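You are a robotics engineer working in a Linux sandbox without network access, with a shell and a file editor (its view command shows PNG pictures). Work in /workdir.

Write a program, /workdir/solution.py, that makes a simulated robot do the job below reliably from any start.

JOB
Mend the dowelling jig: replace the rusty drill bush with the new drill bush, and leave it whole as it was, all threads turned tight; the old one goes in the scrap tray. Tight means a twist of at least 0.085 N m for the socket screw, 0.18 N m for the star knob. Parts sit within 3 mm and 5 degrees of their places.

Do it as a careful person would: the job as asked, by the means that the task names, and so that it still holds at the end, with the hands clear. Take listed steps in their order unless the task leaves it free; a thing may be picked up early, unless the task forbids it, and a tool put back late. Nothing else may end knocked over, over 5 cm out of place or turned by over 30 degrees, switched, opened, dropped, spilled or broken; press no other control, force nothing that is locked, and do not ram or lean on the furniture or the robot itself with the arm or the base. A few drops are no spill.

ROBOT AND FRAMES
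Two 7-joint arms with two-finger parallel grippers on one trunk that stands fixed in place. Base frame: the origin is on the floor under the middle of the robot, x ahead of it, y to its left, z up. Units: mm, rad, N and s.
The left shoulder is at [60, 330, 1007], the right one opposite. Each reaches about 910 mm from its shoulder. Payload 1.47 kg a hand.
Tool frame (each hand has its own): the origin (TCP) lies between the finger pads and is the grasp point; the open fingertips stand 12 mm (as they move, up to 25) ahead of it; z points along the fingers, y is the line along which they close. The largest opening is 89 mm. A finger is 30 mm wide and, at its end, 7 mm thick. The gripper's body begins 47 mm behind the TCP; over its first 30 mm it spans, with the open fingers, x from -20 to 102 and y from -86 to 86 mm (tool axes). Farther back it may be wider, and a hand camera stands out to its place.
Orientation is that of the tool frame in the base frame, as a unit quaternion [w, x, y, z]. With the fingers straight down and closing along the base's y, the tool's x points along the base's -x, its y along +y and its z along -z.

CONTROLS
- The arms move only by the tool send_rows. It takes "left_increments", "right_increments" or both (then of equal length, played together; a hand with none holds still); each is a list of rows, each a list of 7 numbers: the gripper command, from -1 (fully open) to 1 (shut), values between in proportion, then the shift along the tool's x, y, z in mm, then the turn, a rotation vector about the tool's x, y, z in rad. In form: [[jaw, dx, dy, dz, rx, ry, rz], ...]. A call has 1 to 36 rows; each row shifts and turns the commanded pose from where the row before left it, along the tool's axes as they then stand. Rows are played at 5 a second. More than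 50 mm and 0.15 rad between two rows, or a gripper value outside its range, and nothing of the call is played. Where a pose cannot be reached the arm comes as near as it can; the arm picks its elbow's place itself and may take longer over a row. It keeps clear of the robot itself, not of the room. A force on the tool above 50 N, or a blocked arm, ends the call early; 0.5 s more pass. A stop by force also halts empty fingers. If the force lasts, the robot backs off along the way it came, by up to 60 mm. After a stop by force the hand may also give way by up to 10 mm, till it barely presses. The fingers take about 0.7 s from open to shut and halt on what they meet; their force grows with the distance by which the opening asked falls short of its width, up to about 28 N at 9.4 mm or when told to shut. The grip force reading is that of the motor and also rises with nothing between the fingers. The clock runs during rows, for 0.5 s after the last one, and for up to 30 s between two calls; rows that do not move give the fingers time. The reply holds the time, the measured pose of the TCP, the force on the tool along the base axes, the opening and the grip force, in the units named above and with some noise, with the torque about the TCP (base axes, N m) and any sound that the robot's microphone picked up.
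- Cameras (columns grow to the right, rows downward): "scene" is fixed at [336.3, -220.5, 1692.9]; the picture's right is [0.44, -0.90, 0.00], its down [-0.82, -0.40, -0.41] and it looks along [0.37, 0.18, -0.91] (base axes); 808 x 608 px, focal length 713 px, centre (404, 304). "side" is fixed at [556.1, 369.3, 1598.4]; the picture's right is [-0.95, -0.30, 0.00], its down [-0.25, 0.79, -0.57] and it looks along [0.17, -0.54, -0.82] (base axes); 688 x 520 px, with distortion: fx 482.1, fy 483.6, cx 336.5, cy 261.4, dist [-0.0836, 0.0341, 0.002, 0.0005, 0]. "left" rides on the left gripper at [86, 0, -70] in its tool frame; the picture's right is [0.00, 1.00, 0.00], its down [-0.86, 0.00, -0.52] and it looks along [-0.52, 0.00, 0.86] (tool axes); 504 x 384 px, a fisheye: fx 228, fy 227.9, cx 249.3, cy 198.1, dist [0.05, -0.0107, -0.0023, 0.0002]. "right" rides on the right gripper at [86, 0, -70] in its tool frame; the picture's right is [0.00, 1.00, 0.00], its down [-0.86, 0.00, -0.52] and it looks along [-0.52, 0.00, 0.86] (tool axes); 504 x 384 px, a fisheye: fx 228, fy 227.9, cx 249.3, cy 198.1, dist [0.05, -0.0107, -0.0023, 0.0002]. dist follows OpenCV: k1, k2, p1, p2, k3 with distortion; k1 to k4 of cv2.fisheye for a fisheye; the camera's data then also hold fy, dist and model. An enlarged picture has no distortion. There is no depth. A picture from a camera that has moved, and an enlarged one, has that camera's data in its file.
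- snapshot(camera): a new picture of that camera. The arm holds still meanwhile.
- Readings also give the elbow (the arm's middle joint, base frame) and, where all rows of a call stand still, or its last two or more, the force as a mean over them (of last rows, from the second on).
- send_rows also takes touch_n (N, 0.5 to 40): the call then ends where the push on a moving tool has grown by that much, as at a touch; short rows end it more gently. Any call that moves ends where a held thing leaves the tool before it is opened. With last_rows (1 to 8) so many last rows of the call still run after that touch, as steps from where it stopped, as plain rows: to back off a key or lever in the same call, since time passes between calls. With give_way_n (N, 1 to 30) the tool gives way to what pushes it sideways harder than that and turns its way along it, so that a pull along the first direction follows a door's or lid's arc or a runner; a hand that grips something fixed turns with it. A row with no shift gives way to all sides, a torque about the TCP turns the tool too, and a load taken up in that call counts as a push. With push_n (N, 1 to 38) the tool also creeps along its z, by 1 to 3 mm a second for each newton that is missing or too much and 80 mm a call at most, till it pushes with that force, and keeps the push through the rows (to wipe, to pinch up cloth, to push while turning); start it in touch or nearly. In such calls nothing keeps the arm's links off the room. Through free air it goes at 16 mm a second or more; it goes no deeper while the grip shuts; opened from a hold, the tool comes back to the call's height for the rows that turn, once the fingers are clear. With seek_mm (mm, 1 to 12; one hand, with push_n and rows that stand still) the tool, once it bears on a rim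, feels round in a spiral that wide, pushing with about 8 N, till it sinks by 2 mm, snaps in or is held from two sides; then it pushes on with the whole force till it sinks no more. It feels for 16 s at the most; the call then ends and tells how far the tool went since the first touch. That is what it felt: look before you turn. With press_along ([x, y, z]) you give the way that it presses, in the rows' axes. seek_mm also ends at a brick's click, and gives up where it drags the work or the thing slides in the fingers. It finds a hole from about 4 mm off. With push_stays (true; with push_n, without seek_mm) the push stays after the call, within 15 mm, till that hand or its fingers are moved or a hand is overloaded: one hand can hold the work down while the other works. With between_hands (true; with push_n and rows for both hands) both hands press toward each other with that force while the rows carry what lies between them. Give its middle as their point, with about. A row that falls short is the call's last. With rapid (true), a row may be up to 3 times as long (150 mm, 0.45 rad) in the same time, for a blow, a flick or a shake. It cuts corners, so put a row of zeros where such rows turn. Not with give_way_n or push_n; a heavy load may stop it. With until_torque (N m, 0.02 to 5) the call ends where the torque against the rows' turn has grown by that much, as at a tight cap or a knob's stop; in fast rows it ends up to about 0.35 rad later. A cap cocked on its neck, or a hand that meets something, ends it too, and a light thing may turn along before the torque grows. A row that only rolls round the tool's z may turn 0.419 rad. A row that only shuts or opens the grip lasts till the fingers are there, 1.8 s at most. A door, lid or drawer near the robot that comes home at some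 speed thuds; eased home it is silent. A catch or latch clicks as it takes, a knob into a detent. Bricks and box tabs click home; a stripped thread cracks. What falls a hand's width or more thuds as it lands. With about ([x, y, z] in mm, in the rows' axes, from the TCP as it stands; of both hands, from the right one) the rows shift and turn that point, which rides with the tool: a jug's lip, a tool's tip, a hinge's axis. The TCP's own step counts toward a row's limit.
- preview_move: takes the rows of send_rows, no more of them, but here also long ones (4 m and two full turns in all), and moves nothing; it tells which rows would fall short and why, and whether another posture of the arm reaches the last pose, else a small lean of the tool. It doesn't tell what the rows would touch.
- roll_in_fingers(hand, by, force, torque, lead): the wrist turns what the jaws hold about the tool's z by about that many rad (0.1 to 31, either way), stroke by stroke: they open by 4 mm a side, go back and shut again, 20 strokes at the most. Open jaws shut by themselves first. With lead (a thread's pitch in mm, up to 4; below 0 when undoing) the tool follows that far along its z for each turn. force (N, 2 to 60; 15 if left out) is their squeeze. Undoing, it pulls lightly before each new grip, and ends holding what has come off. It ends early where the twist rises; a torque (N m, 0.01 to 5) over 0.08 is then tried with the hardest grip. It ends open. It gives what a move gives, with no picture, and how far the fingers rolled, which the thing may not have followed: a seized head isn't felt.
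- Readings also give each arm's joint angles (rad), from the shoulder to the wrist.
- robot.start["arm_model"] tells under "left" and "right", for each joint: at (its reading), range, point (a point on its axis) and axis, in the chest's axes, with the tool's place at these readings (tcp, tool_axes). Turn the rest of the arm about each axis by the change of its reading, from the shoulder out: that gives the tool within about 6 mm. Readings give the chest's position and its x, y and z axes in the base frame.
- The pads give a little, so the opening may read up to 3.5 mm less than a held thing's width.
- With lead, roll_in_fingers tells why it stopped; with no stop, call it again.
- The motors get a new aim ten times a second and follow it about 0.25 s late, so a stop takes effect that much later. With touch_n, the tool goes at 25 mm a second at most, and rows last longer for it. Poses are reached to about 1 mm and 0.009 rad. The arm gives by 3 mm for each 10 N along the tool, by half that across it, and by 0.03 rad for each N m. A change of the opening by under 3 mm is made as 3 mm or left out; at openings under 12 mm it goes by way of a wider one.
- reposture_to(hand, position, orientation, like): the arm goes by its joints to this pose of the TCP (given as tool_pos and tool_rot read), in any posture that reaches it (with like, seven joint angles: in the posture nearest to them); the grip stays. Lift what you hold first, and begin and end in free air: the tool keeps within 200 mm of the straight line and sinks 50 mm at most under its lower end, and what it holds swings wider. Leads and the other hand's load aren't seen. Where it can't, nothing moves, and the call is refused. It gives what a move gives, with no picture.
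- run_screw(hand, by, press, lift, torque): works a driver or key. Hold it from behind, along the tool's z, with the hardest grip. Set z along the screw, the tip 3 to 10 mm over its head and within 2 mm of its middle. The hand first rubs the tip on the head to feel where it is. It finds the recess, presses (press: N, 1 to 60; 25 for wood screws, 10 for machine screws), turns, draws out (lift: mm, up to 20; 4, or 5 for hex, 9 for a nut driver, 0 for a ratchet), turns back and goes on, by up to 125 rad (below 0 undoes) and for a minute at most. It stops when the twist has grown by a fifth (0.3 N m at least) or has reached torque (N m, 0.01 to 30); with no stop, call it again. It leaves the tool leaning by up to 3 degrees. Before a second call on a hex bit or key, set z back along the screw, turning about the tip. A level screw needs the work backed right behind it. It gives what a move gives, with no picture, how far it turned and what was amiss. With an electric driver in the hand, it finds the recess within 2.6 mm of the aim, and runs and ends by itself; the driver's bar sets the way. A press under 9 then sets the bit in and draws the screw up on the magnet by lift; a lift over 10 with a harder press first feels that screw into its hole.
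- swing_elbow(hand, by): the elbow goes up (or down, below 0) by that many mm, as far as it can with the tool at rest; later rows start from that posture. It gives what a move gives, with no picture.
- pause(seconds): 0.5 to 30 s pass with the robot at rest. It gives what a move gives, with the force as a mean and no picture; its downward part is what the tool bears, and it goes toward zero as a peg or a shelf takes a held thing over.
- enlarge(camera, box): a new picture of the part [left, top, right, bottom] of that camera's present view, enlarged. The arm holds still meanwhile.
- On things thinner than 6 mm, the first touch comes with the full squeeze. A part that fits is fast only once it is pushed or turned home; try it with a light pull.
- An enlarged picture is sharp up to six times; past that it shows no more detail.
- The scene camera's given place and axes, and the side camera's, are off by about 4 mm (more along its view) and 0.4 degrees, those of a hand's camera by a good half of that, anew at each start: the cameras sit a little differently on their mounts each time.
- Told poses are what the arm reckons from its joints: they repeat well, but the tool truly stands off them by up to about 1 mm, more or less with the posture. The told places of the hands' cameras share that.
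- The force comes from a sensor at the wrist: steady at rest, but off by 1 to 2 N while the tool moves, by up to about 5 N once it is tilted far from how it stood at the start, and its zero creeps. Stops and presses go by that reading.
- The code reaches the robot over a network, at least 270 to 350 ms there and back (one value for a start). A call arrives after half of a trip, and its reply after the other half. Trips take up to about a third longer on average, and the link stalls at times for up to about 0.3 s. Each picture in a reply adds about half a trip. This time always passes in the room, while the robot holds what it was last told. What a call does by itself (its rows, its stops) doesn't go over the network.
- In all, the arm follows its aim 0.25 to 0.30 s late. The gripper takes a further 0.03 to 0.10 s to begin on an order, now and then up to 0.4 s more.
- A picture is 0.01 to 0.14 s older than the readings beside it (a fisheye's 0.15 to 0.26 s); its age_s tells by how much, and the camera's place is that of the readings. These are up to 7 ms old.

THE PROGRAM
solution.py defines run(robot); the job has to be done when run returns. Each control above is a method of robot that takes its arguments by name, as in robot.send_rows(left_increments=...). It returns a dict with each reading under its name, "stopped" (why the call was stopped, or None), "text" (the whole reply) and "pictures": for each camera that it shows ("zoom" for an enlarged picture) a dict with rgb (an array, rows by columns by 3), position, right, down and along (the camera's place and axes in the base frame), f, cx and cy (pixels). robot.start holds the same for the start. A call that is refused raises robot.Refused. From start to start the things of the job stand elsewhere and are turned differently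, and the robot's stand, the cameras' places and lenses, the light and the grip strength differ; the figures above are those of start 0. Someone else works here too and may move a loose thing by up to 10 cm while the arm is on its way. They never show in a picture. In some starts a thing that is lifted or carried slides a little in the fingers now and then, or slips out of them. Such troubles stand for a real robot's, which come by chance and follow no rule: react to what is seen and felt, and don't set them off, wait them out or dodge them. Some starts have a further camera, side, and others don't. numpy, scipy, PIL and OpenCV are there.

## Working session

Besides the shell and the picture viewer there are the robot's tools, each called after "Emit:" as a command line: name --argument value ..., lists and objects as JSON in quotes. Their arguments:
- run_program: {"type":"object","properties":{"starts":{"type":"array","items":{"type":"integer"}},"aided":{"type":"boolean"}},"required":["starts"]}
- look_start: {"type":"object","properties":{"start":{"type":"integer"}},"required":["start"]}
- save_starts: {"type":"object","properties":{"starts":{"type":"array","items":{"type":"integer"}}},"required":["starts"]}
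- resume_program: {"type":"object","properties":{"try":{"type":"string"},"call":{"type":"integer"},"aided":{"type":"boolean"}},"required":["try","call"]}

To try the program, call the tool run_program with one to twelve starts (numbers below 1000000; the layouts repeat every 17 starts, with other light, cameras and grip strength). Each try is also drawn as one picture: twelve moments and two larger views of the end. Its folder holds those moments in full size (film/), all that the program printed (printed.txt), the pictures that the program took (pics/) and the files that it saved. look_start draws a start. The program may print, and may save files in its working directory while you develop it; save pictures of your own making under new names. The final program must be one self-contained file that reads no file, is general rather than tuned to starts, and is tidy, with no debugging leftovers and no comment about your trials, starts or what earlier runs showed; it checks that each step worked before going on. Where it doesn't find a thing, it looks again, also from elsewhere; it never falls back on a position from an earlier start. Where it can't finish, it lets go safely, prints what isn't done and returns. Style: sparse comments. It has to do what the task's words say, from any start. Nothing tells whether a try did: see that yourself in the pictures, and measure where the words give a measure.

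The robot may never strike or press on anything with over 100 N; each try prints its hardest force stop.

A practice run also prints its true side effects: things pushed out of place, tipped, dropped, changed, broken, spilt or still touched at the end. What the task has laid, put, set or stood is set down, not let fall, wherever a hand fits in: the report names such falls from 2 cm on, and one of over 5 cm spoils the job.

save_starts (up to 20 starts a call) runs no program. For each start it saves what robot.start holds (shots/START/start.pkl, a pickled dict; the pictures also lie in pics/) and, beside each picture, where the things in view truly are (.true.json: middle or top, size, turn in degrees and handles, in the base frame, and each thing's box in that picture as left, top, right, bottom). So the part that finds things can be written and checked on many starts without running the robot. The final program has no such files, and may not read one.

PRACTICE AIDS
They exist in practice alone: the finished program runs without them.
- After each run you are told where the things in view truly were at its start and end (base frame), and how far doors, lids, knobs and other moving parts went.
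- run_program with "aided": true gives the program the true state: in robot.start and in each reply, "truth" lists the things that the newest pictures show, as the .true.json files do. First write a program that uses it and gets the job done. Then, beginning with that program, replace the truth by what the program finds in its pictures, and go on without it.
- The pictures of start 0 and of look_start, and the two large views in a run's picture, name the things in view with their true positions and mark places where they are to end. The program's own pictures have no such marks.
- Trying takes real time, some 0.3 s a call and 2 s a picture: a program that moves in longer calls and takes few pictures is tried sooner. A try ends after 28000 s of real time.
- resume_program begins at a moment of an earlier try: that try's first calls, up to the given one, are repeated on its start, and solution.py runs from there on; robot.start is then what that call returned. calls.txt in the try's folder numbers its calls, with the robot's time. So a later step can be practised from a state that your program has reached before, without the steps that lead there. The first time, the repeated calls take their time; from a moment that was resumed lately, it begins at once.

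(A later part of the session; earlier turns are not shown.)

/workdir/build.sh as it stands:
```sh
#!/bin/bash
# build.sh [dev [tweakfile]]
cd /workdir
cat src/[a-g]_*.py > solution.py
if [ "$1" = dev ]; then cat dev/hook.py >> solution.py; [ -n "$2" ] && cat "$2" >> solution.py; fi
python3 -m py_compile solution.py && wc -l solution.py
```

```bash
cd /workdir && cat mock.py && cat dev/*.py && cat res.py && cat lg.sh
```

```text
import sys,os,json,pickle,copy
N=int(sys.argv[1]); src=open('/workdir/solution.py').read()
os.makedirs(f'/tmp/mock{N}',exist_ok=True); os.chdir(f'/tmp/mock{N}')
main,hook=src.split('# ---- development hook')
exec(compile(main,'solution.py','exec'))
TR=[]
for c in('scene','side','left','right'):
    try: TR+=json.load(open(f'/workdir/shots/{N}/pics/000_{c}.true.json'))['things']
    except Exception: pass
g=lambda n:[t for t in TR if t['name']==n]
b=g('dowelling jig body')[0]; nb=[t for t in g('drill bush') if t['foot_top_z'][0]<755][0]; tray=g('scrap tray')[0]
def callers():
    f=sys._getframe(1); o=[]
    while f: o.append(f.f_code.co_name); f=f.f_back
    return o
class Mock:
    class Refused(Exception): pass
    def __init__(s):
        s.start=pickle.load(open(f'/workdir/shots/{N}/start.pkl','rb')); s.r={k:copy.deepcopy(v) for k,v in s.start.items() if k not in('pictures','truth')}
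        s.T={}; s.shut=0; s.count=0; s.tq=0
        for n in('left','right'):
            T=frame(s.r[n+'_tool_pos']); T[:3,:3]=Rotation.from_quat(np.roll(s.r[n+'_tool_rot'],-1)).as_matrix(); s.T[n]=T
    def reply(s,n,stopped=None,dt=1):
        T=s.T[n]; arm=getattr(_S['job'],n); s.r['time_s']+=dt
        s.r[n+'_tool_pos']=T[:3,3].round(1).tolist(); s.r[n+'_tool_rot']=np.roll(Rotation.from_matrix(T[:3,:3]).as_quat(),1).tolist()
        q=list(s.r[n+'_joint angles']); q[6]=arm.side*arm.roll(T); s.r[n+'_joint angles']=q
        s.r[n+'_torque']=[0,0,s.tq]
        return dict(s.r,stopped=stopped,text='',pictures={})
    def reposture_to(s,hand,position,orientation,like):
        T=frame(position); T[:3,:3]=Rotation.from_quat(np.roll(orientation,-1)).as_matrix(); s.T[hand]=T; return s.reply(hand,dt=4)
    def send_rows(s,**k):
        n='left' if 'left_increments' in k else 'right'; rows=np.array(k[n+'_increments']); who=callers(); stopped=None; arm=getattr(_S['job'],n)
        assert 1<=len(rows)<=36
        for r in rows:
            assert norm(r[1:4])<=50 and (norm(r[4:])<=0.15 or (norm(r[4:6])<1e-9 and abs(r[6])<=0.419)),r
            s.T[n]=s.T[n]@twist(r[1:4],r[4:],np.zeros(3))
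            assert arm.spare(s.T[n])>-3,(who,arm.spare(s.T[n]))
            assert abs(arm.roll(s.T[n]))<3.0,(who,arm.roll(s.T[n]))
        s.r[n+'_gripper_width']=s.shut if rows[-1][0]>0.999 else round((1-rows[-1][0])*44.5,1)
        s.r[n+'_wrist_force']=[0,0,0]
        if 'touch_n' in k:
            up=7 if 'level' in who or 'put' in who else 3 if 'insert' in who else (6 if '__init__' in who else 2.3) if 'touch' in who else 0
            if up and not {'draw_out','approach','travel','aim','drag'} & set(who): s.T[n]=raised(s.T[n],up); stopped='touch'
        if ('turn' in who or 'fit_knob' in who and 'start_knob' not in who) and 'until_torque' in k:
            s.count+=1
            if s.count%3==0: stopped='torque'
        if 'is_free' in who and ('fit_knob' in who or 'start_screws' in who): s.r[n+'_wrist_force']=[0,0,-5]
        s.tq=s.tq+0.05 if 'tighten' in who[:6] and 'turn' not in who and 'relax' not in who else 0
        return s.reply(n,stopped,len(rows)*.2+.85)
    def enlarge(s,camera,box):
        p=dict(s.start['pictures'][camera]); p['rgb']=np.zeros((50,50,3),np.uint8); s.r['time_s']+=.6
        return dict(s.r,stopped=None,text='',pictures={'zoom':p})
M=Mock()
_sh=Arm.shut
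def shut(self,part,grip): M.shut=grip.width; _sh(self,part,grip)
Arm.shut=shut
View.score=lambda *a:0.9
View.sweep=lambda self,shape,poses,*a:[(1,frame((tray['top'][0]-85,tray['top'][1]+250,MAT)) if 'locate_board' in callers() else poses[0])]
def cs(self,shape,T,test): return float(norm(carry(inv(_S['job'].body.pose),T[:3,3])[:1])<5)
View.colour_share=cs
def fit(views,shape,T,*a,**k): return T
def calibrate(views,tools,shape,poses): return poses[0],np.eye(4)
def match(self,view,part,T,*a,**k):
    if part is self.new and part.lost: return 0.9,scan(self,view,part)[0][1]
    return 0.9,T
Bench.match=match
def scan(self,view,part,*a):
    if part is self.body: return [(0.9,frame((*b['centre'][:2],MAT),np.radians(b['yaw'])))]
    if part is self.new: return [(0.9,part.resting(part.rests[1 if nb['tilt'] else 0],np.array(nb['centre'][:2]),np.radians(float(sys.argv[2]) if len(sys.argv)>2 else nb['yaw']),max(740,nb['foot_top_z'][0])))]
Bench.scan=scan
exec(compile(hook,'hook','exec'))
run(M); builtins.print(N,'sim time',M.r['time_s'],'calls',_S['n'])
import numpy as np, cv2, pickle, time
from scipy.spatial.transform import Rotation as Rot
np.set_printoptions(precision=2,suppress=True,linewidth=160)
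def down(yaw):
    return Rot.from_euler('z',yaw).as_matrix()@np.diag([-1.,1,-1])
def jaw(width): return float(np.clip(1-2*width/89.,-1,1))
class Arm:
    def __init__(s,R,name): s.R=R; s.n=name; s.jaw=-1.
    @property
    def pos(s): return np.array(s.R.last[s.n+'_tool_pos'])
    @property
    def rot(s):
        w,x,y,z=s.R.last[s.n+'_tool_rot']; return Rot.from_quat([x,y,z,w]).as_matrix()
    @property
    def yaw(s):
        r=s.rot; return np.arctan2(-r[1,0],-r[0,0])
    @property
    def width(s): return s.R.last[s.n+'_gripper_width']
    @property
    def force(s): return np.array(s.R.last.get(s.n+'_mean force',s.R.last[s.n+'_wrist_force']))
    def rows(s,rows,**k):
        return s.R.call('send_rows',**{s.n+'_increments':[[float(x) for x in r] for r in rows]},**k)
    def plan(s,pos,rot,step=40,turn=0.14,p0=None,r0=None):
        p0=s.pos if p0 is None else p0; r0=s.rot if r0 is None else r0
        rv=Rot.from_matrix(r0.T@rot).as_rotvec(); d=np.array(pos)-p0
        n=int(max(1,np.ceil(np.linalg.norm(d)/step),np.ceil(np.linalg.norm(rv)/turn)))
        out=[];r=r0
        for i in range(n):
            out.append([s.jaw,*(r.T@d/n),*(rv/n)]); r=r@Rot.from_rotvec(rv/n).as_matrix()
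        return out
    def go(s,pos,rot=None,step=40,still=0,**k):
        rot=s.rot if rot is None else rot
        rows=s.plan(pos,rot,step)+[[s.jaw,0,0,0,0,0,0]]*still
        for i in range(0,len(rows),36):
            r=s.rows(rows[i:i+36],**k)
            if r['stopped']: break
        return r
    def grip(s,w,n=1):
        s.jaw=jaw(w); return s.rows([[s.jaw,0,0,0,0,0,0]]*n)
    def rep(s,tag=''):
        L=s.R.last
        print(tag,'t',L['time_s'],s.n,s.pos,'yaw %.2f'%np.degrees(s.yaw),'z',s.rot[:2,2]*1000,'w',s.width,'g',L[s.n+'_grasp_force'],'F',s.force,'T',L[s.n+'_torque'],'q',L[s.n+'_joint angles'],'stop',L['stopped'],flush=True)
class Rob:
    def __init__(s,robot):
        s.r=robot; s.last=robot.start; s.left=Arm(s,'left'); s.right=Arm(s,'right'); s.shots=[]; s.ncall=0
    def call(s,name,**k):
        r=getattr(s.r,name)(**k); s.ncall+=1
        if 'left_tool_pos' in r: s.last=r
        s.reply=r
        return r
    def extra(s):
        for l in s.reply['text'].split('\n'):
            if not l.startswith(('left_','right_','chest','time_s')): print('    |',l)
    def truth(s,name):
        return [t for t in s.reply.get('truth',[]) if t['name']==name]
    def ptruth(s,*names):
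        for t in s.reply.get('truth',[]):
            if not names or any(n in t['name'] for n in names): print('    T',t['name'],t.get('centre'),t.get('yaw'),t.get('tilt'),t.get('foot_top_z'))
    def zoom(s,cam,box,tag=''):
        r=s.call('enlarge',camera=cam,box=[int(b) for b in box]); p=dict(r['pictures']['zoom']); p['cam']=cam; p['tag']=tag;p['box']=box
        p['read']={k:v for k,v in s.last.items() if k not in('pictures','text','arm_model')}; s.shots.append(p); return p
    def snap(s,cam,tag=''):
        r=s.call('snapshot',camera=cam); p=dict(r['pictures'][cam]); p['cam']=cam; p['tag']=tag
        p['read']={k:v for k,v in s.last.items() if k not in('pictures','text','arm_model')}; s.shots.append(p); return p
    def save(s): pickle.dump(s.shots,open('shots.pkl','wb'))
def tip(w): return float(np.interp(w,[0,10,14,20,30,40,52,70,89],[24.5,24.9,25,25,24.7,24,22.4,18.5,12]))
def rollrows(j,ang,dz=0,maxr=0.41):
    n=int(np.ceil(abs(ang)/maxr)); return [[j,0,0,dz/n,0,0,ang/n]]*n
def q7(a): return a.R.last[a.n+'_joint angles'][6]*(1 if a.n=='right' else -1)
def project(p,X):
    X=np.atleast_2d(X)-p['position']; c=np.stack([X@p['right'],X@p['down'],X@p['along']],-1)
    if p.get('model')=='fisheye':
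        r=np.hypot(c[:,0],c[:,1])+1e-9; t=np.arctan2(r,c[:,2]); k=p['dist']
        s=t*(1+k[0]*t**2+k[1]*t**4+k[2]*t**6+k[3]*t**8)/r
        return np.stack([p['cx']+p['f']*s*c[:,0],p['cy']+p['fy']*s*c[:,1]],-1)
    return np.stack([p['cx']+p['f']*c[:,0]/c[:,2],p['cy']+p['f']*c[:,1]/c[:,2]],-1)
def handcam(a):
    p=dict(f=228.,fy=227.9,cx=249.3,cy=198.1,dist=[0.05,-0.0107,-0.0023,0.0002],model='fisheye'); r=a.rot
    p['position']=a.pos+r@[86,0,-70]; p['right']=r@[0,1,0]; p['down']=r@[-.8562,0,-.5167]; p['along']=r@[-.5167,0,.8562]
    return p
def boxof(p,X,rad):
    X=np.array(X,float); uv=project(p,X)[0]; h=p['f']*rad/np.linalg.norm(X-p['position'])
    return [uv[0]-h,uv[1]-h,uv[0]+h,uv[1]+h]
LOG=open('log.txt','w')
_print=print
def print(*a,**k):
    k.pop('flush',None); _print(*a,file=LOG,flush=True,**k)
UV={'dowelling jig body':[(0,0)],'keeper plate':[(0,0)],'stop bar':[(0,17)],'socket screw':[(-57,-10),(57,-10)],'drill bush':[(-32,-10),(32,-10)],'rusty drill bush':[(0,-10)]}
def jigtruth(R):
    b=R.truth('dowelling jig body')[0]; y=np.radians(b['yaw']); c=np.array(b['centre'][:2]); A=[];B=[]
    for t in R.reply['truth']:
        for uv in UV.get(t['name'],[]):
            p=c+np.array([[np.cos(y),-np.sin(y)],[np.sin(y),np.cos(y)]])@uv
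            if np.linalg.norm(p-t['centre'][:2])<2: A.append(uv);B.append(t['centre'][:2])
    A=np.array(A,float);B=np.array(B); a=A-A.mean(0); b=B-B.mean(0)
    if len(A)>2: y=np.arctan2((a[:,0]*b[:,1]-a[:,1]*b[:,0]).sum(),(a*b).sum())
    M=np.array([[np.cos(y),-np.sin(y)],[np.sin(y),np.cos(y)]]); c=B.mean(0)-M@A.mean(0)
    return (lambda u,v,z: np.array([*(c+M@[u,v]),z])),y
def near_yaw(a,y,per,q=0):
    want=a.yaw+(q7(a)-q); return y+per*round((want-y)/per)
def goy(a,pos,yaw,**k):
    d=yaw-a.yaw
    if abs(d)>1.5: a.rows(rollrows(a.jaw,-d))
    return a.go(pos,down(yaw),**k)
def wrap(x): return (x+np.pi)%(2*np.pi)-np.pi
def head(h,pitch=0): return down(h+np.pi)@Rot.from_euler('y',pitch).as_matrix()
class Arm2(Arm):
    def sync(s): s.p=s.pos; s.r=s.rot
    def az(s,p=None):
        p=s.p if p is None else p
        return np.arctan2(p[1]-(330 if s.n=='left' else -330),p[0]-60)
    @property
    def h(s):
        g=s.az()-q7(s); return g+wrap(np.arctan2(s.r[1,0],s.r[0,0])-g)
    def rows(s,rows,**k):
        r=Arm.rows(s,rows,**k)
        for w in rows: s.p=s.p+s.r@np.array(w[1:4],float); s.r=s.r@Rot.from_rotvec(w[4:7]).as_matrix()
        if r['stopped'] or 'push_n' in k or np.linalg.norm(s.p-s.pos)>6: s.sync()
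        return r
    def to(s,p,h=None,step=40,still=0,**k):
        h0=s.h; h=h0 if h is None else h; p=np.array(p,float)
        n=int(max(1,np.ceil(np.linalg.norm(p-s.p)/step),np.ceil(abs(h-h0)/0.135)))
        rows=[];pp,rr=s.p,s.r
        for i in range(1,n+1):
            q=s.p+(p-s.p)*i/n; r=head(h0+(h-h0)*i/n)
            rows.append([s.jaw,*(rr.T@(q-pp)),*Rot.from_matrix(rr.T@r).as_rotvec()]); pp,rr=q,r
        rows+=[[s.jaw,0,0,0,0,0,0]]*still
        for i in range(0,len(rows),36):
            r=s.rows(rows[i:i+36],**k)
            if r['stopped']: break
        return r
    def settle(s,p,tol=0.35):
        for i in range(3):
            e=np.array(p)-s.pos
            if np.hypot(*e[:2])<tol and abs(e[2])<0.5: break
            s.to(s.p+0.8*e)
        print('   settle',i,np.array(p)-s.pos)
    def pick(s,y,per=np.pi,p=None):
        return y+per*round((s.az(p)-y)/per)
    def rep(s,tag=''):
        L=s.R.last
        print(tag,'#%d'%s.R.ncall,L['time_s'],s.pos,'e',s.pos-s.p,'h %.1f'%np.degrees(s.h),'w',s.width,'F',s.force,'Tz',L[s.n+'_torque'][2],'q7 %.2f'%q7(s),L['stopped'] or '')
        for l in L['text'].split('\n'):
            if 'sound' in l or 'hear' in l: print('   !!',l)
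def setup(robot):
    R=Rob(robot); R.reply=robot.start; R.left=Arm2(R,'left'); R.right=Arm2(R,'right'); R.left.sync(); R.right.sync(); return R
def stroke(a,ang,wopen,p0,back=True):
    rows=[]
    if back:
        a.jaw=jaw(wopen); rows=[[a.jaw,0,0,0,0,0,0]]+rollrows(a.jaw,-ang,a.p[2]-p0[2])
    rows+=[[1,0,0,0,0,0,0]]+rollrows(1,ang,ang/2/np.pi); a.jaw=1
    return a.rows(rows)
def short(R,*names):
    print('      T',[(t['name'][:9],t['centre'],t['yaw'],t['tilt']) for t in R.reply['truth'] if 'centre' in t and any(n in t['name'] for n in names)])
def look(R,a,X,rad,tag):
    p=R.zoom(a.n,boxof(handcam(a),X,rad),tag); p['truth']=R.reply['truth']
def run(robot):
    R=Rob(robot); a=R.right
    a.go([700,-230,900],down(0)); a.rep('go'); R.extra()
    a.go([700,-230,900],down(0)); a.rep('go')
    a.go([740,-230,800],down(0),still=2); a.rep('go')
    for w in (89,70,52,40,30,20,14,10,0):
        a.grip(w,3); a.rep('grip %d'%w)
        a.go([740,-230,781],down(0))
        a.go([740,-230,755],down(0),step=1,touch_n=2); a.rep('touch'); R.extra()
        R.call('pause',seconds=0.6); a.rep('pause')
        a.go([740,-230,790],down(0)); a.rep('up')
        if w in (89,52,20,0): R.snap('right')
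    a.grip(89)
    a.go([740,-230,900],down(0))
    for z in (900,860):
        a.go([637,-106,z],down(np.radians(-43)),still=1); a.rep('over'); R.extra()
        R.snap('right')
        R.zoom('right',[125,100,375,290])
    a.go([637,-106,860],down(np.radians(-43-90)),still=1); a.rep('over'); R.extra()
    R.snap('right')
    R.zoom('right',[125,100,375,290])
    R.save()
def run(robot):
    R=Rob(robot); a=R.right
    yaw=np.radians(-43)
    a.jaw=jaw(45)
    a.go([649,-93.2,880],down(yaw),still=1); a.rep('over'); R.extra()
    a.go([649,-93.2,841],down(yaw),step=10,still=1); a.rep('at'); R.extra()
    R.snap('right')
    for i in range(3):
        R.call('roll_in_fingers',hand='right',by=-20,force=30,lead=-1,torque=0.6); a.rep('roll'); R.extra(); R.ptruth('knob','body')
        R.snap('right'); R.ptruth('knob','body')
        if 'come off' in R.last['text'] or R.last['right_grasp_force']>8: break
    R.save()
def run(robot):
    R=Rob(robot); a=R.right
    yaw=np.radians(-43)
    a.jaw=jaw(22)
    P=np.array([672.2,-152.2,0])
    a.go(P+[0,0,850],down(yaw),still=1); a.rep('over'); R.extra()
    a.go(P+[0,0,818.8],down(yaw),step=10,still=1); a.rep('at')
    a.go(P+[0,0,818.8],down(yaw),step=10,still=1); a.rep('at')
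    R.zoom('right',[200,170,300,270])
    a.grip(0,1); a.rep('grip')
    R.zoom('right',[200,170,300,270])
    def sc():
        t=[t for t in R.truth('socket screw') if t['centre'][1]<-120]
        print('      ',[(x['centre'],x['yaw']) for x in t],[(x['centre'],x['yaw']) for x in R.truth('dowelling jig body')])
    for d in [0.02]*5+[-0.02]*14+[-0.1]*3+[-0.4]*2+[0.4]*2+[0.1]*3+[0.02]*14:
        a.rows([[1,0,0,0,0,0,d]]); L=R.last
        print('%.2f'%d,L['time_s'],'yaw %.1f'%np.degrees(a.yaw),L['right_torque'],a.force,a.width,L['right_grasp_force'],end=''); sc()
    R.zoom('right',[200,170,300,270])
    R.save()
def run(robot):
    R=Rob(robot); a=R.right
< truncated lines 284-346 >
...centre'])
        p=R.zoom('right',boxof(handcam(b),J2+[0,0,8],85),'jig'); p['truth']=R.reply['truth']
    rep('end')
    R.save()
def run(robot):
    R=Rob(robot); R.reply=robot.start; a=R.right; a.jaw=1
    a.go([700,-230,860],a.rot); a.go([700,-230,785],step=20); a.go([700,-230,775],step=2,touch_n=2); a.rep('knob down'); a.grip(42); a.go([700,-230,870]); R.ptruth('knob')
    R.snap('right'); J,y=jigtruth(R); Y=near_yaw(a,y,np.pi); a.jaw=jaw(28)
    goy(a,J(0,17,870),Y); R.zoom('right',boxof(handcam(a),J(0,0,793),85),'noknob')
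    a.go(J(0,17,825.5),down(Y),step=15,still=1); a.rep('bar'); a.grip(0); a.rep('grip')
    a.go(J(0,17,860),down(Y),step=5,still=2); a.rep('lift'); R.ptruth('bar','body')
    R.zoom('right',[140,60,360,280],'barheld')
    a.go([600,-230,860]); a.go([600,-230,786],step=20); a.go([600,-230,778],step=2,touch_n=2); a.rep('bar down'); a.grip(30); a.go([600,-230,870]); R.ptruth('bar','body')
    J,y=jigtruth(R); a.jaw=jaw(17)
    Y=near_yaw(a,y,np.pi,1.0)
    goy(a,J(57,-10,850),Y); R.zoom('right',boxof(handcam(a),J(0,0,793),85),'nobar')
    a.go(J(57,-10,818.8),down(Y),step=10,still=1); a.rep('at')
    a.go(J(57,-10,818.8),down(Y),step=10,still=1); a.rep('at')
    R.zoom('right',[200,170,300,270])
    print('CALL',R.ncall)
    a.grip(0,1); a.rep('grip')
    R.zoom('right',[200,170,300,270])
    def sc():
        t=[t for t in R.truth('socket screw') if t['centre'][1]<-120]
        print('      ',[(x['centre'],x['yaw']) for x in t],[(x['centre'],x['yaw']) for x in R.truth('dowelling jig body')])
    for d in [-0.02]*8+[-0.1]*2+[-0.4]*2+[0.4]*2+[0.1]*3+[0.05]*16+[-0.05]*6:
        a.rows([[1,0,0,0,0,0,d]]); L=R.last
        print('%.2f'%d,L['time_s'],'yaw %.1f'%np.degrees(a.yaw),L['right_torque'],a.force,a.width,L['right_grasp_force'],end=''); sc()
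        if 'sound' in L['text']: R.extra()
    R.zoom('right',[200,170,300,270])
    R.save()
def run(robot):
    R=setup(robot); a=R.right; a.jaw=1
    a.to([700,-230,860]); a.to([700,-230,785],step=20); a.to([700,-230,775],step=2,touch_n=2); a.grip(42); a.to([700,-230,870]); look(R,a,[700,-230,760],30,'knob')
    J,y=jigtruth(R); H=a.pick(y); a.jaw=jaw(28)
    a.to(J(0,17,870),H); R.snap('right')
    a.to(J(0,17,825.5),step=15); a.grip(0)
    a.to(J(0,17,860),step=8)
    a.to([600,-230,860]); a.to([600,-230,786],step=20); a.to([600,-230,778],step=2,touch_n=2); a.rep('bar down'); a.grip(30); a.to([600,-230,870]); look(R,a,[600,-230,760],65,'bar')
    S=5*np.pi/3
    for u in (57,-57):
        J,y=jigtruth(R); a.jaw=jaw(17)
        a.to(J(u,-10,850)); a.rows(rollrows(a.jaw,2.65-q7(a)))
        P=J(u,-10,818.8); a.to(P,step=10); a.settle(P); a.rep('at screw')
        for i in range(11):
            stroke(a,-S,17,a.p if i==0 else P+[0,0,i*5/6],i>0); a.rep('out%d'%i); short(R,'screw','body')
            if i>=5:
                f0=a.force[2]; p=a.p.copy(); a.to(p+[0,0,2],step=1,still=2); a.rep('  pull')
                if a.force[2]>-2: 
                    a.to(p+[0,0,4],step=1,still=2); a.rep('  pull2'); short(R,'screw'); a.to(p+[0,0,.5],step=2); break
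                a.to(p,step=2)
        a.grip(17); short(R,'screw'); a.to(J(u,-10,865)); look(R,a,J(u,-10,800),25,'screw up'); short(R,'screw')
    J,y=jigtruth(R); a.jaw=jaw(66)
    a.to(J(0,0,870),H); look(R,a,J(0,0,790),85,'screws up')
    P=J(0,0,783+22.4-1); a.to(P,step=20); a.settle(P); a.grip(0); a.rep('plate')
    a.to(P+[0,0,12],step=2,still=2); a.rep('lift'); short(R,'screw','plate','body','bush')
    a.to(P+[0,0,50],step=4,still=2); a.rep('lift'); short(R,'screw','plate','body','bush')
    R.zoom('right',[130,40,370,280],'plate held')
    Q=np.array([640,30,P[2]-34]); a.to(Q+[0,0,84]); a.to(Q+[0,0,14],step=15); short(R,'screw','plate')
    a.to(Q-[0,0,3],step=2,touch_n=4); a.rep('plate down'); short(R,'screw','plate'); a.grip(66); short(R,'screw','plate')
    a.to(Q+[0,0,90]); look(R,a,[640,30,760],85,'plate on mat')
    a.jaw=jaw(24); a.to(J(0,-10,870)); look(R,a,J(0,0,785),85,'open jig')
    print('CALL',R.ncall)
    R.save()
def run(robot):
    R=setup(robot); a=R.right
    K=R.truth('tee handle hex key')[0]; J,y=jigtruth(R)
    kc=np.array([*K['centre'][:2],862.])
    az=a.az(kc)
    r=R.call('reposture_to',hand='right',position=[kc[0]-40,kc[1],990],orientation=[0,np.cos((az)/2),np.sin((az)/2),0],like=[az,0.5,0,1.4,0,1.2,0]); a.sync(); a.rep('repost'); print(R.last['right_joint angles'])
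    look(R,a,kc-[0,0,40],90,'key0')
    a.jaw=jaw(50); H=-np.pi/2
    a.to(kc+[0,0,75],H); look(R,a,kc-[0,0,20],70,'key1'); print(R.truth('tee handle hex key'))
    K=R.truth('tee handle hex key')[0]
    a.to(kc,step=15); a.grip(0); a.rep('grip'); R.zoom('right',[130,60,370,300],'keygrip')
    a.to(kc+[0,0,60],step=8); a.rep('lift'); R.zoom('right',[130,60,370,300],'keyheld'); R.zoom('right',[220,100,280,160],'keytip'); print(R.truth('tee handle hex key'))
    S=J(-57,-10,799+109+7)
    a.to(S+[0,0,25]); a.to(S+[0,0,25],a.az()); a.to(S,step=8); a.rep('over'); R.zoom('right',[200,80,300,180],'over')
    R.zoom('scene',boxof(robot.start['pictures']['scene'],J(-57,-10,815),50),'sceneover')
    short(R,'screw','hex')
    for by,tq in ((-13,None),(20,0.14)):
        k={} if tq is None else {'torque':tq}
        r=R.call('run_screw',hand='right',by=by,press=8,lift=5,**k); a.sync(); a.rep('run'); R.extra(); print(R.last['right_tool_rot'],{k:v for k,v in r.items() if not k.startswith(('left','right','chest')) and k not in('text','truth','pictures')}); short(R,'screw','hex','body')
        a.to(S+[0,0,5],step=4); a.rep('up'); R.zoom('right',[200,80,300,180],'after'); short(R,'screw','hex','body')
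    R.save()


# ---- development hook
import builtins, pickle, sys, time, traceback
np.set_printoptions(precision=2, suppress=True, linewidth=200)
_LOG = open('log.txt', 'w'); _SH = []; _S = {'n': 0, 'job': None, 'truth': [], 't0': time.process_time()}
def log(*a): builtins.print(*a, file=_LOG, flush=True)
def print(*a):
    log('>>>', *a)
    if not a[0].startswith((' ', 'Not', 'The jig')): _save(a[0])
    if a[0].startswith((' ', 'Not', 'The jig')): builtins.print(f"#{_S['n']}", *a)
def _who(k=2, n=4):
    f = sys._getframe(k); out = []
    while f and len(out) < n:
        if f.f_code.co_name not in ('send', 'follow', 'call', '_call', 'attempt', '<lambda>', 'w', 'enlarge', 'picture', 'zoom', '<genexpr>'): out.append(f.f_code.co_name)
        f = f.f_back
    return '<'.join(out)
_call0 = Link.call
def _call(self, control, **a):
    _S['n'] += 1
    r = _call0(self, control, **a)
    if 'truth' in r and r.get('pictures'): _S['truth'] = r['truth']
    n = 'left' if 'left_increments' in a or a.get('hand') == 'left' or a.get('camera') == 'left' else 'right'
    if control == 'enlarge':
        log(f"#{_S['n']} enlarge {a['camera']} {a['box']} {_who()}"); return r
    J = _S['job']; arm = getattr(J, n); T = arm.pose
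    rows = a.get(n + '_increments', [])
    opt = {k: v for k, v in a.items() if k in ('touch_n', 'push_n', 'until_torque', 'seek_mm')}
    log(f"#{_S['n']} {r['time_s']:.0f}s {n[0]} {_who()} x{len(rows)} {opt or ''} p{T[:3,3].round(1)} tilt{np.degrees(np.arccos(min(1,-T[2,2]))):.1f} r {arm.roll(T):.2f} w{arm.width} F{arm.force.round(1)} Tz{arm.torque} {(r['stopped'] or '')[:95]}")
    for l in r['text'].split('\n'):
        if 'sound' in l or 'hear' in l: log('   !!', l)
    return r
Link.call = _call
_NAMES = {'jig': 'dowelling jig body', 'hex key': 'tee handle hex key', 'new bush': 'drill bush', 'rusty bush': 'rusty drill bush'}
def _true(part, T):
    pts = carry(T, part.shape.skin); L = part.shape.skin; c = carry(T, (L.min(0) + L.max(0)) / 2)
    c_ = [t for t in _S['truth'] if _NAMES.get(part.name, part.name) in t['name']]
    if not c_: return f'c{c.round(1)} yaw {np.degrees(yaw_of(T)):.1f} tilt {np.degrees(tilt_of(T)):.1f}'
    t = min(c_, key=lambda t: norm(np.subtract(t.get('centre', t.get('top')), c)))
    return f"c{c.round(1)} yaw {np.degrees(yaw_of(T)):.1f} tilt {np.degrees(tilt_of(T)):.1f} | err {(c - t.get('centre', t.get('top'))).round(1)} true yaw {t.get('yaw')} tilt {t.get('tilt')}"
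_zoom0 = Bench.zoom
def _zoom(self, camera, points, *subjects):
    v = _zoom0(self, camera, points, *subjects); _S['view'] = v
    _SH.append(dict(n=_S['n'], tag=_who(2, 2), png=cv2.imencode('.jpg', v.rgb[..., ::-1], [1, 96])[1], f=v.f, centre=v.centre, pose=v.pose, cover=v.cover.solids, marks=[], truth=_S['truth'], tool=self.right.pose, items=[]))
    return v
Bench.zoom = _zoom
def _mark(job, part, T, fig=True):
    shape = job.figure(part) if fig else part.shape
    _SH[-1]['marks'].append(_S['view'].samples(shape, T)[1]); _SH[-1]['items'].append((part.name, T, shape.edges, shape.skin, shape.solids))
    return _S['view'].score(shape, T)
_match0 = Bench.match
def _match(self, view, part, T, *a, **k):
    r, F = _match0(self, view, part, T, *a, **k); _mark(self, part, F)
    log(f'     match[{len(_SH)-1}] {part.name} {r:.2f} moved {apart(T, F):.1f}', _true(part, F)); return r, F
Bench.match = _match
_scan0 = Bench.scan
def _scan(self, view, part, *a):
    t = time.process_time(); R = _scan0(self, view, part, *a)
    for r, F in R[:3]: log(f'     scan[{len(_SH)-1}] {part.name} {r:.2f}', _true(part, F), f'{time.process_time()-t:.1f}s')
    if R: _mark(self, part, R[0][1])
    return R
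Bench.scan = _scan
_refine0 = Handler.refine
def _refine(self, arm, part, *a):
    T = part.pose; r = _refine0(self, arm, part, *a)
    log(f'     refine[{len(_SH)-1}] {part.name} {r} {_mark(self, part, part.pose, False):.2f} moved {(part.pose-T)[:3,3].round(2)}', _true(part, part.pose)); return r
Handler.refine = _refine
_inspect0 = Handler.inspect
def _inspect(self, arm):
    part = arm.held; O = part.offset
    try: _inspect0(self, arm)
    finally: log(f'     inspect[{len(_SH)-1}] {part.name} {_mark(self, part, part.pose):.2f} off {part.offset[:3,3].round(2)} moved {(part.offset-O)[:3,3].round(2)} turn {np.degrees(rotvec(part.offset @ inv(O))).round(1)}', _true(part, part.pose))
Handler.inspect = _inspect
_plan0 = Handler.plan
def _plan(self, part, *a, **k):
    t = time.process_time(); p = _plan0(self, part, *a, **k)
    if p:
        T = part.pose @ p.grasp; G = p.goal @ p.grasp
        log(f'     plan {part.name} {p.arm.name} w{p.grip.width} at {T[:3,3].round(0)} slope {np.degrees(np.arccos(min(1,-T[2,2]))):.0f} roll {p.arm.roll(T):.2f} -> {G[:3,3].round(0)} slope {np.degrees(np.arccos(min(1,-G[2,2]))):.0f} roll {p.arm.roll(G):.2f} {time.process_time()-t:.1f}s')
    else: log(f'     plan {part.name} NONE {time.process_time()-t:.1f}s')
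    return p
Handler.plan = _plan
_sight0 = Job.sight
def _sight(self, arm, part):
    _sight0(self, arm, part); log('     mend', arm.name, arm.mend[:3, 3], np.degrees(rotvec(arm.mend)), _true(part, part.pose))
Job.sight = _sight
_STATES = {}
def _save(name):
    J = _S['job']; ix = lambda p: None if p is None else p.name if isinstance(p, Arm) else J.parts.index(p)
    st = J.link.robot.start
    start = {k: v for k, v in st.items() if k not in ('truth', 'text')}
    start['pictures'] = {c: dict(p, rgb=p['rgb'].shape) for c, p in st['pictures'].items()}
    _STATES[name] = pickle.dumps(dict(n=_S['n'], start=start, readings={k: v for k, v in J.link.readings.items() if k not in ('truth', 'text', 'pictures')},
        parts=[(p.name, ix(p.parent), p.offset, p.lost, p.seat and (ix(p.seat[0]), p.seat[1])) for p in J.parts],
        arms=[(a.sag, a.mend, a.jaw, ix(a.held), a.held and a.held.grips.index(a.held_grip), a.held_width) for a in (J.right, J.left)],
        fixed=J.fixed, old=ix(J.old), home=J.home, turned={ix(p): v for p, v in J.turned.items()},
        sets={k: [ix(p) for p in getattr(J, k)] for k in ('free', 'tight', 'seized')}))
def _load(robot):
    import base64, zlib
    s = pickle.loads(zlib.decompress(base64.b64decode(STATE)))
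    for p in s['start']['pictures'].values(): p['rgb'] = np.zeros(p['rgb'], np.uint8)
    class Proxy:
        start = s['start']
        def __getattr__(self, k): return getattr(robot, k)
    J = Job(Proxy()); J.link.readings = s['readings']; _S['n'] = s['n']
    at = lambda i: None if i is None else getattr(J, i) if isinstance(i, str) else J.parts[i]
    for p, (p.name, parent, p.offset, p.lost, seat) in zip(J.parts, s['parts']): p.parent, p.seat = at(parent), seat and [at(seat[0]), seat[1]]
    for a, (a.sag, a.mend, a.jaw, held, grip, a.held_width) in zip((J.right, J.left), s['arms']): a.held = at(held); a.held_grip = a.held and a.held.grips[grip]
    J.fixed, J.old, J.home, J.turned = s['fixed'], at(s['old']), s['home'], {at(i): v for i, v in s['turned'].items()}
    for k, v in s['sets'].items(): setattr(J, k, {at(i) for i in v})
    steps = J.steps(); names = [n for n, _ in steps]; J.steps = lambda: steps[names.index(FIRST):]
    return J
def run(robot):
    J = _S['job'] = _load(robot) if 'STATE' in globals() else Job(robot)
    try:
        if 'TWEAK' in globals(): TWEAK(J)
        J.work()
    except Exception:
        log(traceback.format_exc()); builtins.print(traceback.format_exc()[-600:])
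    finally:
        log('sag', J.right.sag, 'cpu', time.process_time() - _S['t0'])
        pickle.dump(_SH, open('shots.pkl', 'wb')); pickle.dump(_STATES, open('states.pkl', 'wb'))
def TWEAK(J):
    a = J.attempt
    J.attempt = lambda step, tries, *m: a(step, min(tries, 3), *m)
def TWEAK(J):
    def work():
        a=J.right; sc=J.link.robot.start['pictures']['scene']; C=camera_pose(sc)
        J.left.unfold(J.parking(J.left))
        P=C[:3,3]+500*C[:3,2]; z=-C[:3,0]; x=C[:3,2]
        T=axes(x,np.cross(z,x),z,P)
        a.link.call('reposture_to',hand='right',position=P.tolist(),orientation=np.roll(Rotation.from_matrix(T[:3,:3]).as_quat(),1).tolist())
        log(a.read('joint angles'))
        out=[]
        def shot():
            p=J.link.enlarge('scene',sc,carry(a.pose,grid((-50,50),(-50,50),(-60,30))))
            out.append((dict(p),a.pose,a.width))
        for w in (22,14,40,64):
            a.set_jaw(w); a.send(a.rest_rows(3)); shot()
        a.set_jaw(22)
        s=-np.sign(a.read('joint angles')[6])
        for k in range(2):
            a.send(a.roll_rows(s*PI/4,np.zeros(3))+a.rest_rows(2)); shot()
        pickle.dump(out,open('fing.pkl','wb'))
    J.work=work
# res.py RUN "step words" [tweak]  -> builds a resume solution
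import sys,pickle,zlib,base64,os
S=pickle.load(open(f'runs/{sys.argv[1]}/states.pkl','rb')); name=[n for n in S if sys.argv[2] in n][0]
tw=open(sys.argv[3] if len(sys.argv)>3 else 'dev/tw2.py').read()
open('/tmp/res.py','w').write(f"STATE={base64.b64encode(zlib.compress(S[name]))!r}\nFIRST={name!r}\n"+tw)
os.system('./build.sh dev /tmp/res.py'); print(name,'call',pickle.loads(S[name])['n'])
#!/bin/bash
# lg.sh run from to
awk -v a=$2 -v b=${3:-9999} '/^#/{n=substr($1,2)+0} n>=a&&n<=b' runs/$1/log.txt | sed -e 's/<work<run//; s/<work//; s/(right hand): the force on the tool changed.*/TOUCH/; s/(left hand): the force on the tool changed.*/TOUCH/; s/stopped in row/row/; s/_zoom<//; s/true yaw/ty/; s/  */ /g' | cut -c1-${W:-170}
```

```bash
cd /workdir && cat src/a_geometry.py src/c_world.py
```

```text
"""Mend the dowelling jig: swap its rusty drill bush for the new one. Units: mm, rad, N."""
from functools import lru_cache

import cv2
import numpy as np
from scipy.spatial import ConvexHull
from scipy.spatial.transform import Rotation

PI = np.pi
UP = np.array([0.0, 0.0, 1.0])


# ---------------------------------------------------------------- geometry

def frame(pos=(0, 0, 0), yaw=0.0, pitch=0.0, roll=0.0):
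    cy, sy, cp, sp, cr, sr = (f(a) for a in (yaw, pitch, roll) for f in (np.cos, np.sin))
    return np.array([[cy * cp, cy * sp * sr - sy * cr, cy * sp * cr + sy * sr, pos[0]],
                     [sy * cp, sy * sp * sr + cy * cr, sy * sp * cr - cy * sr, pos[1]],
                     [-sp, cp * sr, cp * cr, pos[2]], [0, 0, 0, 1]])


def axes(x, y, z, pos):
    T = np.eye(4)
    T[:3] = np.column_stack([x, y, z, pos])
    return T


def twist(shift, turn, about):
    """The motion that turns by a rotation vector about a point and then shifts."""
    T = np.eye(4)
    T[:3, :3] = Rotation.from_rotvec(turn).as_matrix()
    T[:3, 3] = np.add(about, shift) - T[:3, :3] @ about
    return T


def raised(T, height):
    return frame((0, 0, height)) @ T


def carry(T, X):
    return np.asarray(X, float) @ T[:3, :3].T + T[:3, 3]


def rotvec(T):
    return Rotation.from_matrix(T[:3, :3]).as_rotvec()


def yaw_of(T):
    return np.arctan2(T[1, 0], T[0, 0])


def tilt_of(T):
    return np.arccos(np.clip(T[2, 2], -1, 1))


def wrap(angle, period=2 * PI):
    return (angle + period / 2) % period - period / 2


def unit(v):
    return v / (np.linalg.norm(v, axis=-1, keepdims=True) + 1e-12)


def apart(A, B):
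    return np.linalg.norm(A[:3, 3] - B[:3, 3])


def grid(*ranges):
    return np.stack(np.meshgrid(*ranges, indexing='ij'), -1).reshape(-1, len(ranges))


def spread(low, high, step):
    return np.linspace(low, high, int(np.ceil((high - low) / step)) + 1)


inv, norm = np.linalg.inv, np.linalg.norm


# ---------------------------------------------------------------- shapes

class Shape:
    """Convex solids, points on their skin, and edge samples (point, tangent, rounding radius)."""

    def __init__(self, step=2.5):
        self.step, self.solids = step, []
        self.edges, self.skin = np.zeros((0, 7)), np.zeros((0, 3))

    def curve(self, points, tangents, radius=0.0):
        rows = np.column_stack([points, unit(tangents), np.full(len(points), radius)])
        self.edges = np.vstack([self.edges, rows])
        return self

    def line(self, a, b, radius=0.0):
        n = max(2, int(norm(np.subtract(b, a)) / self.step))
        along = np.tile(np.subtract(b, a, dtype=float), (n, 1))
        return self.curve(a + along * (np.arange(n)[:, None] + 0.5) / n, along, radius)

    def ring(self, r, z, at=(0, 0), lobes=0.0, radius=0.0):
        t = np.linspace(0, 2 * PI, 48 if lobes else int(10 + 2 * r), endpoint=False)
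        r = r + lobes * np.cos(6 * t)
        points = np.column_stack([at[0] + r * np.cos(t), at[1] + r * np.sin(t), 0 * t + z])
        return self.curve(points, np.roll(points, -1, 0) - np.roll(points, 1, 0), radius)

    def solid(self, corners):
        planes = np.unique(ConvexHull(corners).equations.round(3), axis=0)
        low, high = corners.min(0), corners.max(0)
        points = grid(*(spread(a, b, 2 * self.step) for a, b in zip(low, high)))
        depth = (points @ planes[:, :3].T + planes[:, 3]).max(1)
        self.skin = np.vstack([self.skin, corners, points[abs(depth) < 0.1]])
        self.solids.append((planes, corners, (low + high) / 2, norm(high - low) / 2))
        return self

    def box(self, length, width, z0, z1, at=(0, 0), radius=0.0):
        low = np.array([at[0] - length / 2, at[1] - width / 2, z0]) + radius
        high = np.array([at[0] + length / 2, at[1] + width / 2, z1]) - radius
        corners = grid(*zip(low, high))
        for i in range(8):
            for bit in (1, 2, 4):
                if not i & bit:
                    self.line(corners[i], corners[i | bit], radius)
        if radius:
            corners = (corners[:, None] + radius * unit(grid(*[(-1.0, 0.0, 1.0)] * 3))).reshape(-1, 3)
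        return self.solid(corners[ConvexHull(corners).vertices])

    def rod(self, r, z0, z1, at=(0, 0), chamfer=0.0):
        self.ring(r, z0 + chamfer, at).ring(r, z1 - chamfer, at)
        return self.line((*at, z0 + chamfer), (*at, z1 - chamfer), r).core(r, z0, z1, at)

    def core(self, r, z0, z1, at=(0, 0)):
        t, z = grid(np.arange(12) * PI / 6, spread(z0, z1, 2 * self.step)).T
        return self.solid(np.column_stack([at[0] + r * np.cos(t), at[1] + r * np.sin(t), z]))

    def add(self, other, T=np.eye(4), outlined=True):
        """Take in another shape at a pose; without outline it only hides and blocks."""
        if outlined:
            edges = other.edges
            self.curve(carry(T, edges[:, :3]), edges[:, 3:6] @ T[:3, :3].T, edges[:, 6])
            self.skin = np.vstack([self.skin, carry(T, other.skin)])
        back = inv(T)
        for planes, corners, mid, size in other.solids:
            self.solids.append((planes @ back, carry(T, corners), carry(T, mid), size))
        return self

    def hides(self, points, eye):
        hidden, rays = np.zeros(len(points), bool), eye - points
        ways = unit(rays)
        for planes, _, mid, size in self.solids:
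            to_mid = mid - points
            near = (to_mid ** 2).sum(1) - np.maximum((to_mid * ways).sum(1), 0) ** 2 < size ** 2
            near &= ~hidden
            if near.any():
                rate = rays[near] @ planes[:, :3].T + 1e-9
                t = -(points[near] @ planes[:, :3].T + planes[:, 3] + 0.15) / rate
                enter = np.where(rate < 0, t, 0).max(1)
                hidden[near] = np.maximum(enter, 0) < np.where(rate > 0, t, 1).min(1)
        return hidden

    def outline(self, T, eye, cover=None, most=None):
        """Base-frame points and tangents of the edges that an eye can see."""
        edges = self.edges
        if most and len(edges) > most:
            edges = edges[np.linspace(0, len(edges) - 1, most).astype(int)]
        local = carry(inv(T), eye)
        rounded = edges[:, 6] > 0
        side = unit(np.cross(edges[:, 3:6], local - edges[:, :3])) * edges[:, 6:]
        points = np.vstack([edges[:, :3] + side, (edges[:, :3] - side)[rounded]])
        tangents = np.vstack([edges[:, 3:6], edges[rounded, 3:6]])
        seen = ~self.hides(points, local)
        points, tangents = carry(T, points[seen]), tangents[seen] @ T[:3, :3].T
        seen = np.ones(len(points), bool) if cover is None else ~cover.hides(points, eye)
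        return points[seen], tangents[seen]


BUSH_SEATS = [(-32, -10), (0, -10), (32, -10)]
SCREW_SEATS = [(-57, -10), (57, -10)]
STUD, PINS = (0, 17), [(-40, 17), (40, 17)]


def body_shape():
    shape = Shape().box(144, 56, 0, 30).rod(3, 30, 67, STUD, 0.8)
    for at in BUSH_SEATS:
        shape.ring(7.5, 30, at)
    return shape


def plate_shape():
    shape = Shape().box(136, 52, 0, 10)
    for at in PINS:
        shape.rod(3, 10, 19, at, 0.8)
    for at in BUSH_SEATS:
        shape.ring(7.7, 10, at)
    return shape


def bar_shape():
    shape = Shape().box(100, 18, 0, 16)
    for u, z in grid((-40, 0, 40), (0, 16)):
        shape.ring(3.7, z, (u, 0))
    return shape


def knob_shape():
    shape = Shape().rod(7, 0, 8).core(12.1, 8.5, 22)
    for turn in range(3):
        shape.add(Shape().box(28.5, 7, 9, 21.5), frame(yaw=turn * PI / 3), False)
    return shape.ring(13.85, 9, lobes=1.75).ring(12.5, 20.8, lobes=1.75, radius=1.2)


def bush_shape():
    shape = Shape(1.5).rod(7, 0.8, 20).rod(10, 20, 24).rod(7, 24, 39.2).core(6.2, 0, 40)
    return shape.ring(6.2, 40).ring(6.2, 0).ring(4.1, 39.9).ring(4.1, 0.1)


def screw_shape():
    return Shape(1.5).rod(3, 0, 20).rod(5, 20, 26, chamfer=0.3)


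def key_shape():
    return Shape().box(76, 20, 94, 114, radius=4).rod(2.7, 0, 94)


def block_shape():
    return Shape().box(36, 40, 0, 45).ring(3.5, 45)


def holder_shape():
    return Shape().box(30, 100, 0, 16)


def board_shape():
    return Shape(6.0).box(310, 640, -9, 0).box(40, 40, 0, 14, (80, 261))


def tray_shape():
    shape = Shape().box(76, 100, 0, 4)
    shape.edges = shape.edges[:0]
    for side in (-1, 1):
        shape.box(4, 104, 0, 22, (side * 40.5, 0), 1.5).box(79, 4, 0, 22, (0, side * 53), 1.5)
    return shape


def tip_ahead(width):
    return float(np.interp(width, [0, 14, 20, 30, 40, 52, 70, 89], [24.5, 25, 25, 24.7, 24, 22.4, 18.5, 12]))


@lru_cache(None)
def finger_shape(width, grow=0.0):
    shape, tip = Shape(2.0), tip_ahead(width) + grow
    for side in (-1, 1):
        for wide, thick, back in ((30, 7.3, 0), (16, 14.2, 8), (27, 17, 41), (18, 27, 44), (18, 40, 53)):
            shape.box(wide + 2 * grow, thick + 2 * grow, tip - 70, tip - back, (0, side * (width + thick) / 2))
    return shape


@lru_cache(None)
def hand_points(width):
    body = Shape(3.5).box(44, 172, -110, -45).box(84, 60, -110, -45, (62, 0))
    return np.vstack([finger_shape(width).skin, body.skin, Shape(8.0).core(58, -300, -110).skin])


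# ---------------------------------------------------------------- things

def is_blue(r, g, b):
    return (b > 1.5 * r + 8) & (b > 1.1 * g)


def is_red(r, g, b):
    return (r > 1.45 * g + 8) & (r > 1.45 * b)


def is_painted(r, g, b):
    return is_blue(r, g, b) | is_red(r, g, b)


def is_brown(r, g, b):
    return (r > 1.2 * g + 4) & (r > 1.3 * b + 4)


def is_yellow(r, g, b):
    return (g > 1.9 * b + 10) & (r > 0.9 * g) & (r < 1.35 * g)


class Grip:
    """Pads close on a part at a point; the hand's x axis takes one of the headings."""

    def __init__(self, point, width, depth, headings, gap=12, roll=0.0):
        self.point, self.width, self.depth = np.array(point, float), width, depth
        self.base = frame(point, roll=roll)
        self.headings, self.opening = headings, min(width + gap, 89)

    def tool(self, heading, lean=0.0, depth=None, aside=0.0):
        """The tool's pose in the part's frame."""
        ahead = tip_ahead(self.width) - (self.depth if depth is None else depth)
        return self.base @ frame(yaw=heading, roll=PI) @ frame(pitch=lean) @ frame((aside, 0, -ahead))

    def spans(self, shape, tool):
        """Whether nothing wider than the grip comes between the pads."""
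        x, y, z = carry(inv(tool), shape.skin).T
        return (abs(y[(abs(x) < 16) & (z < tip_ahead(self.width) + 1)]) < self.width / 2 + 1).all()


class Part:
    """A thing whose pose is kept in its parent's frame: another part, a hand, or none."""

    def __init__(self, name, shape, period=0.0, colour=None, grips=(), rests=(), travel=0.0):
        self.name, self.shape, self.period, self.colour = name, shape, period, colour
        self.travel = travel        # how far it slides into or out of its seat
        self.grips, self.rests = grips, [frame(pitch=p, roll=r) for p, r in ((0, 0), *rests)]
        self.parent, self.offset, self.seat, self.lost = None, None, None, False

    @property
    def pose(self):
        return self.offset if self.parent is None else self.parent.pose @ self.offset

    @pose.setter
    def pose(self, T):
        self.offset = T if self.parent is None else inv(self.parent.pose) @ T

    def attach(self, parent, T=None):
        T = self.pose if T is None else T
        self.parent = parent
        self.pose = T

    @property
    def seated(self):
        return self.seat is not None and self.parent is self.seat[0]

    def rides_on(self, other):
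        return self is other or (isinstance(self.parent, Part) and self.parent.rides_on(other))

    def resting(self, rest, xy, yaw, floor):
        """The pose that lies in this rest on a level floor, its middle over xy."""
        T = frame(yaw=yaw) @ rest
        points = carry(T, self.shape.skin)
        middle = (points.min(0) + points.max(0)) / 2
        return frame((*(xy - middle[:2]), floor - points[:, 2].min())) @ T


class Relief:
    """The height of whatever stands on the bench, in 1 mm cells."""
    CORNER, CELLS = np.array([300, -900]), (900, 1800)

    def __init__(self, shapes, bench):
        self.height, self.grown = np.full(self.CELLS, bench, np.float32), {}
        solids = [corners for shape in shapes for _, corners, _, _ in shape.solids]
        for corners in sorted(solids, key=lambda c: c[:, 2].max()):
            hull = cv2.convexHull(np.rint(16 * (corners[:, :2] - self.CORNER)[:, ::-1]).astype(np.int32))
            cv2.fillConvexPoly(self.height, hull, float(corners[:, 2].max()), cv2.LINE_8, 4)

    def cells(self, points):
        return tuple(np.clip(np.rint(points[..., :2] - self.CORNER), 0, np.subtract(self.CELLS, 1)).astype(int).T)

    def under(self, points, margin=0):
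        if margin not in self.grown:
            disc = cv2.getStructuringElement(cv2.MORPH_ELLIPSE, (2 * margin + 1,) * 2)
            self.grown[margin] = cv2.dilate(self.height, disc)
        return self.grown[margin][self.cells(points)]

    def clearance(self, points, T, margin):
        points = carry(T, points)
        return (points[:, 2] - self.under(points, margin)).min()

    def buried(self, points, floor):
        """The share of the points that lie within things higher than a floor."""
        under = self.under(points)
        return ((under > floor) & (points[:, 2] < under - 3)).mean()

    def room(self, floor):
        """For each cell, the signed distance to the nearest thing; the floor's own edge may come nearer."""
        free = self.height < floor + 2
        outside, inside, edge = (cv2.distanceTransform(cells.astype(np.uint8), cv2.DIST_L2, 5)
                                 for cells in (free, ~free, self.height > floor - 2))
        return np.minimum(outside - inside, np.where(edge > 6, edge + 14, edge - 7))
```

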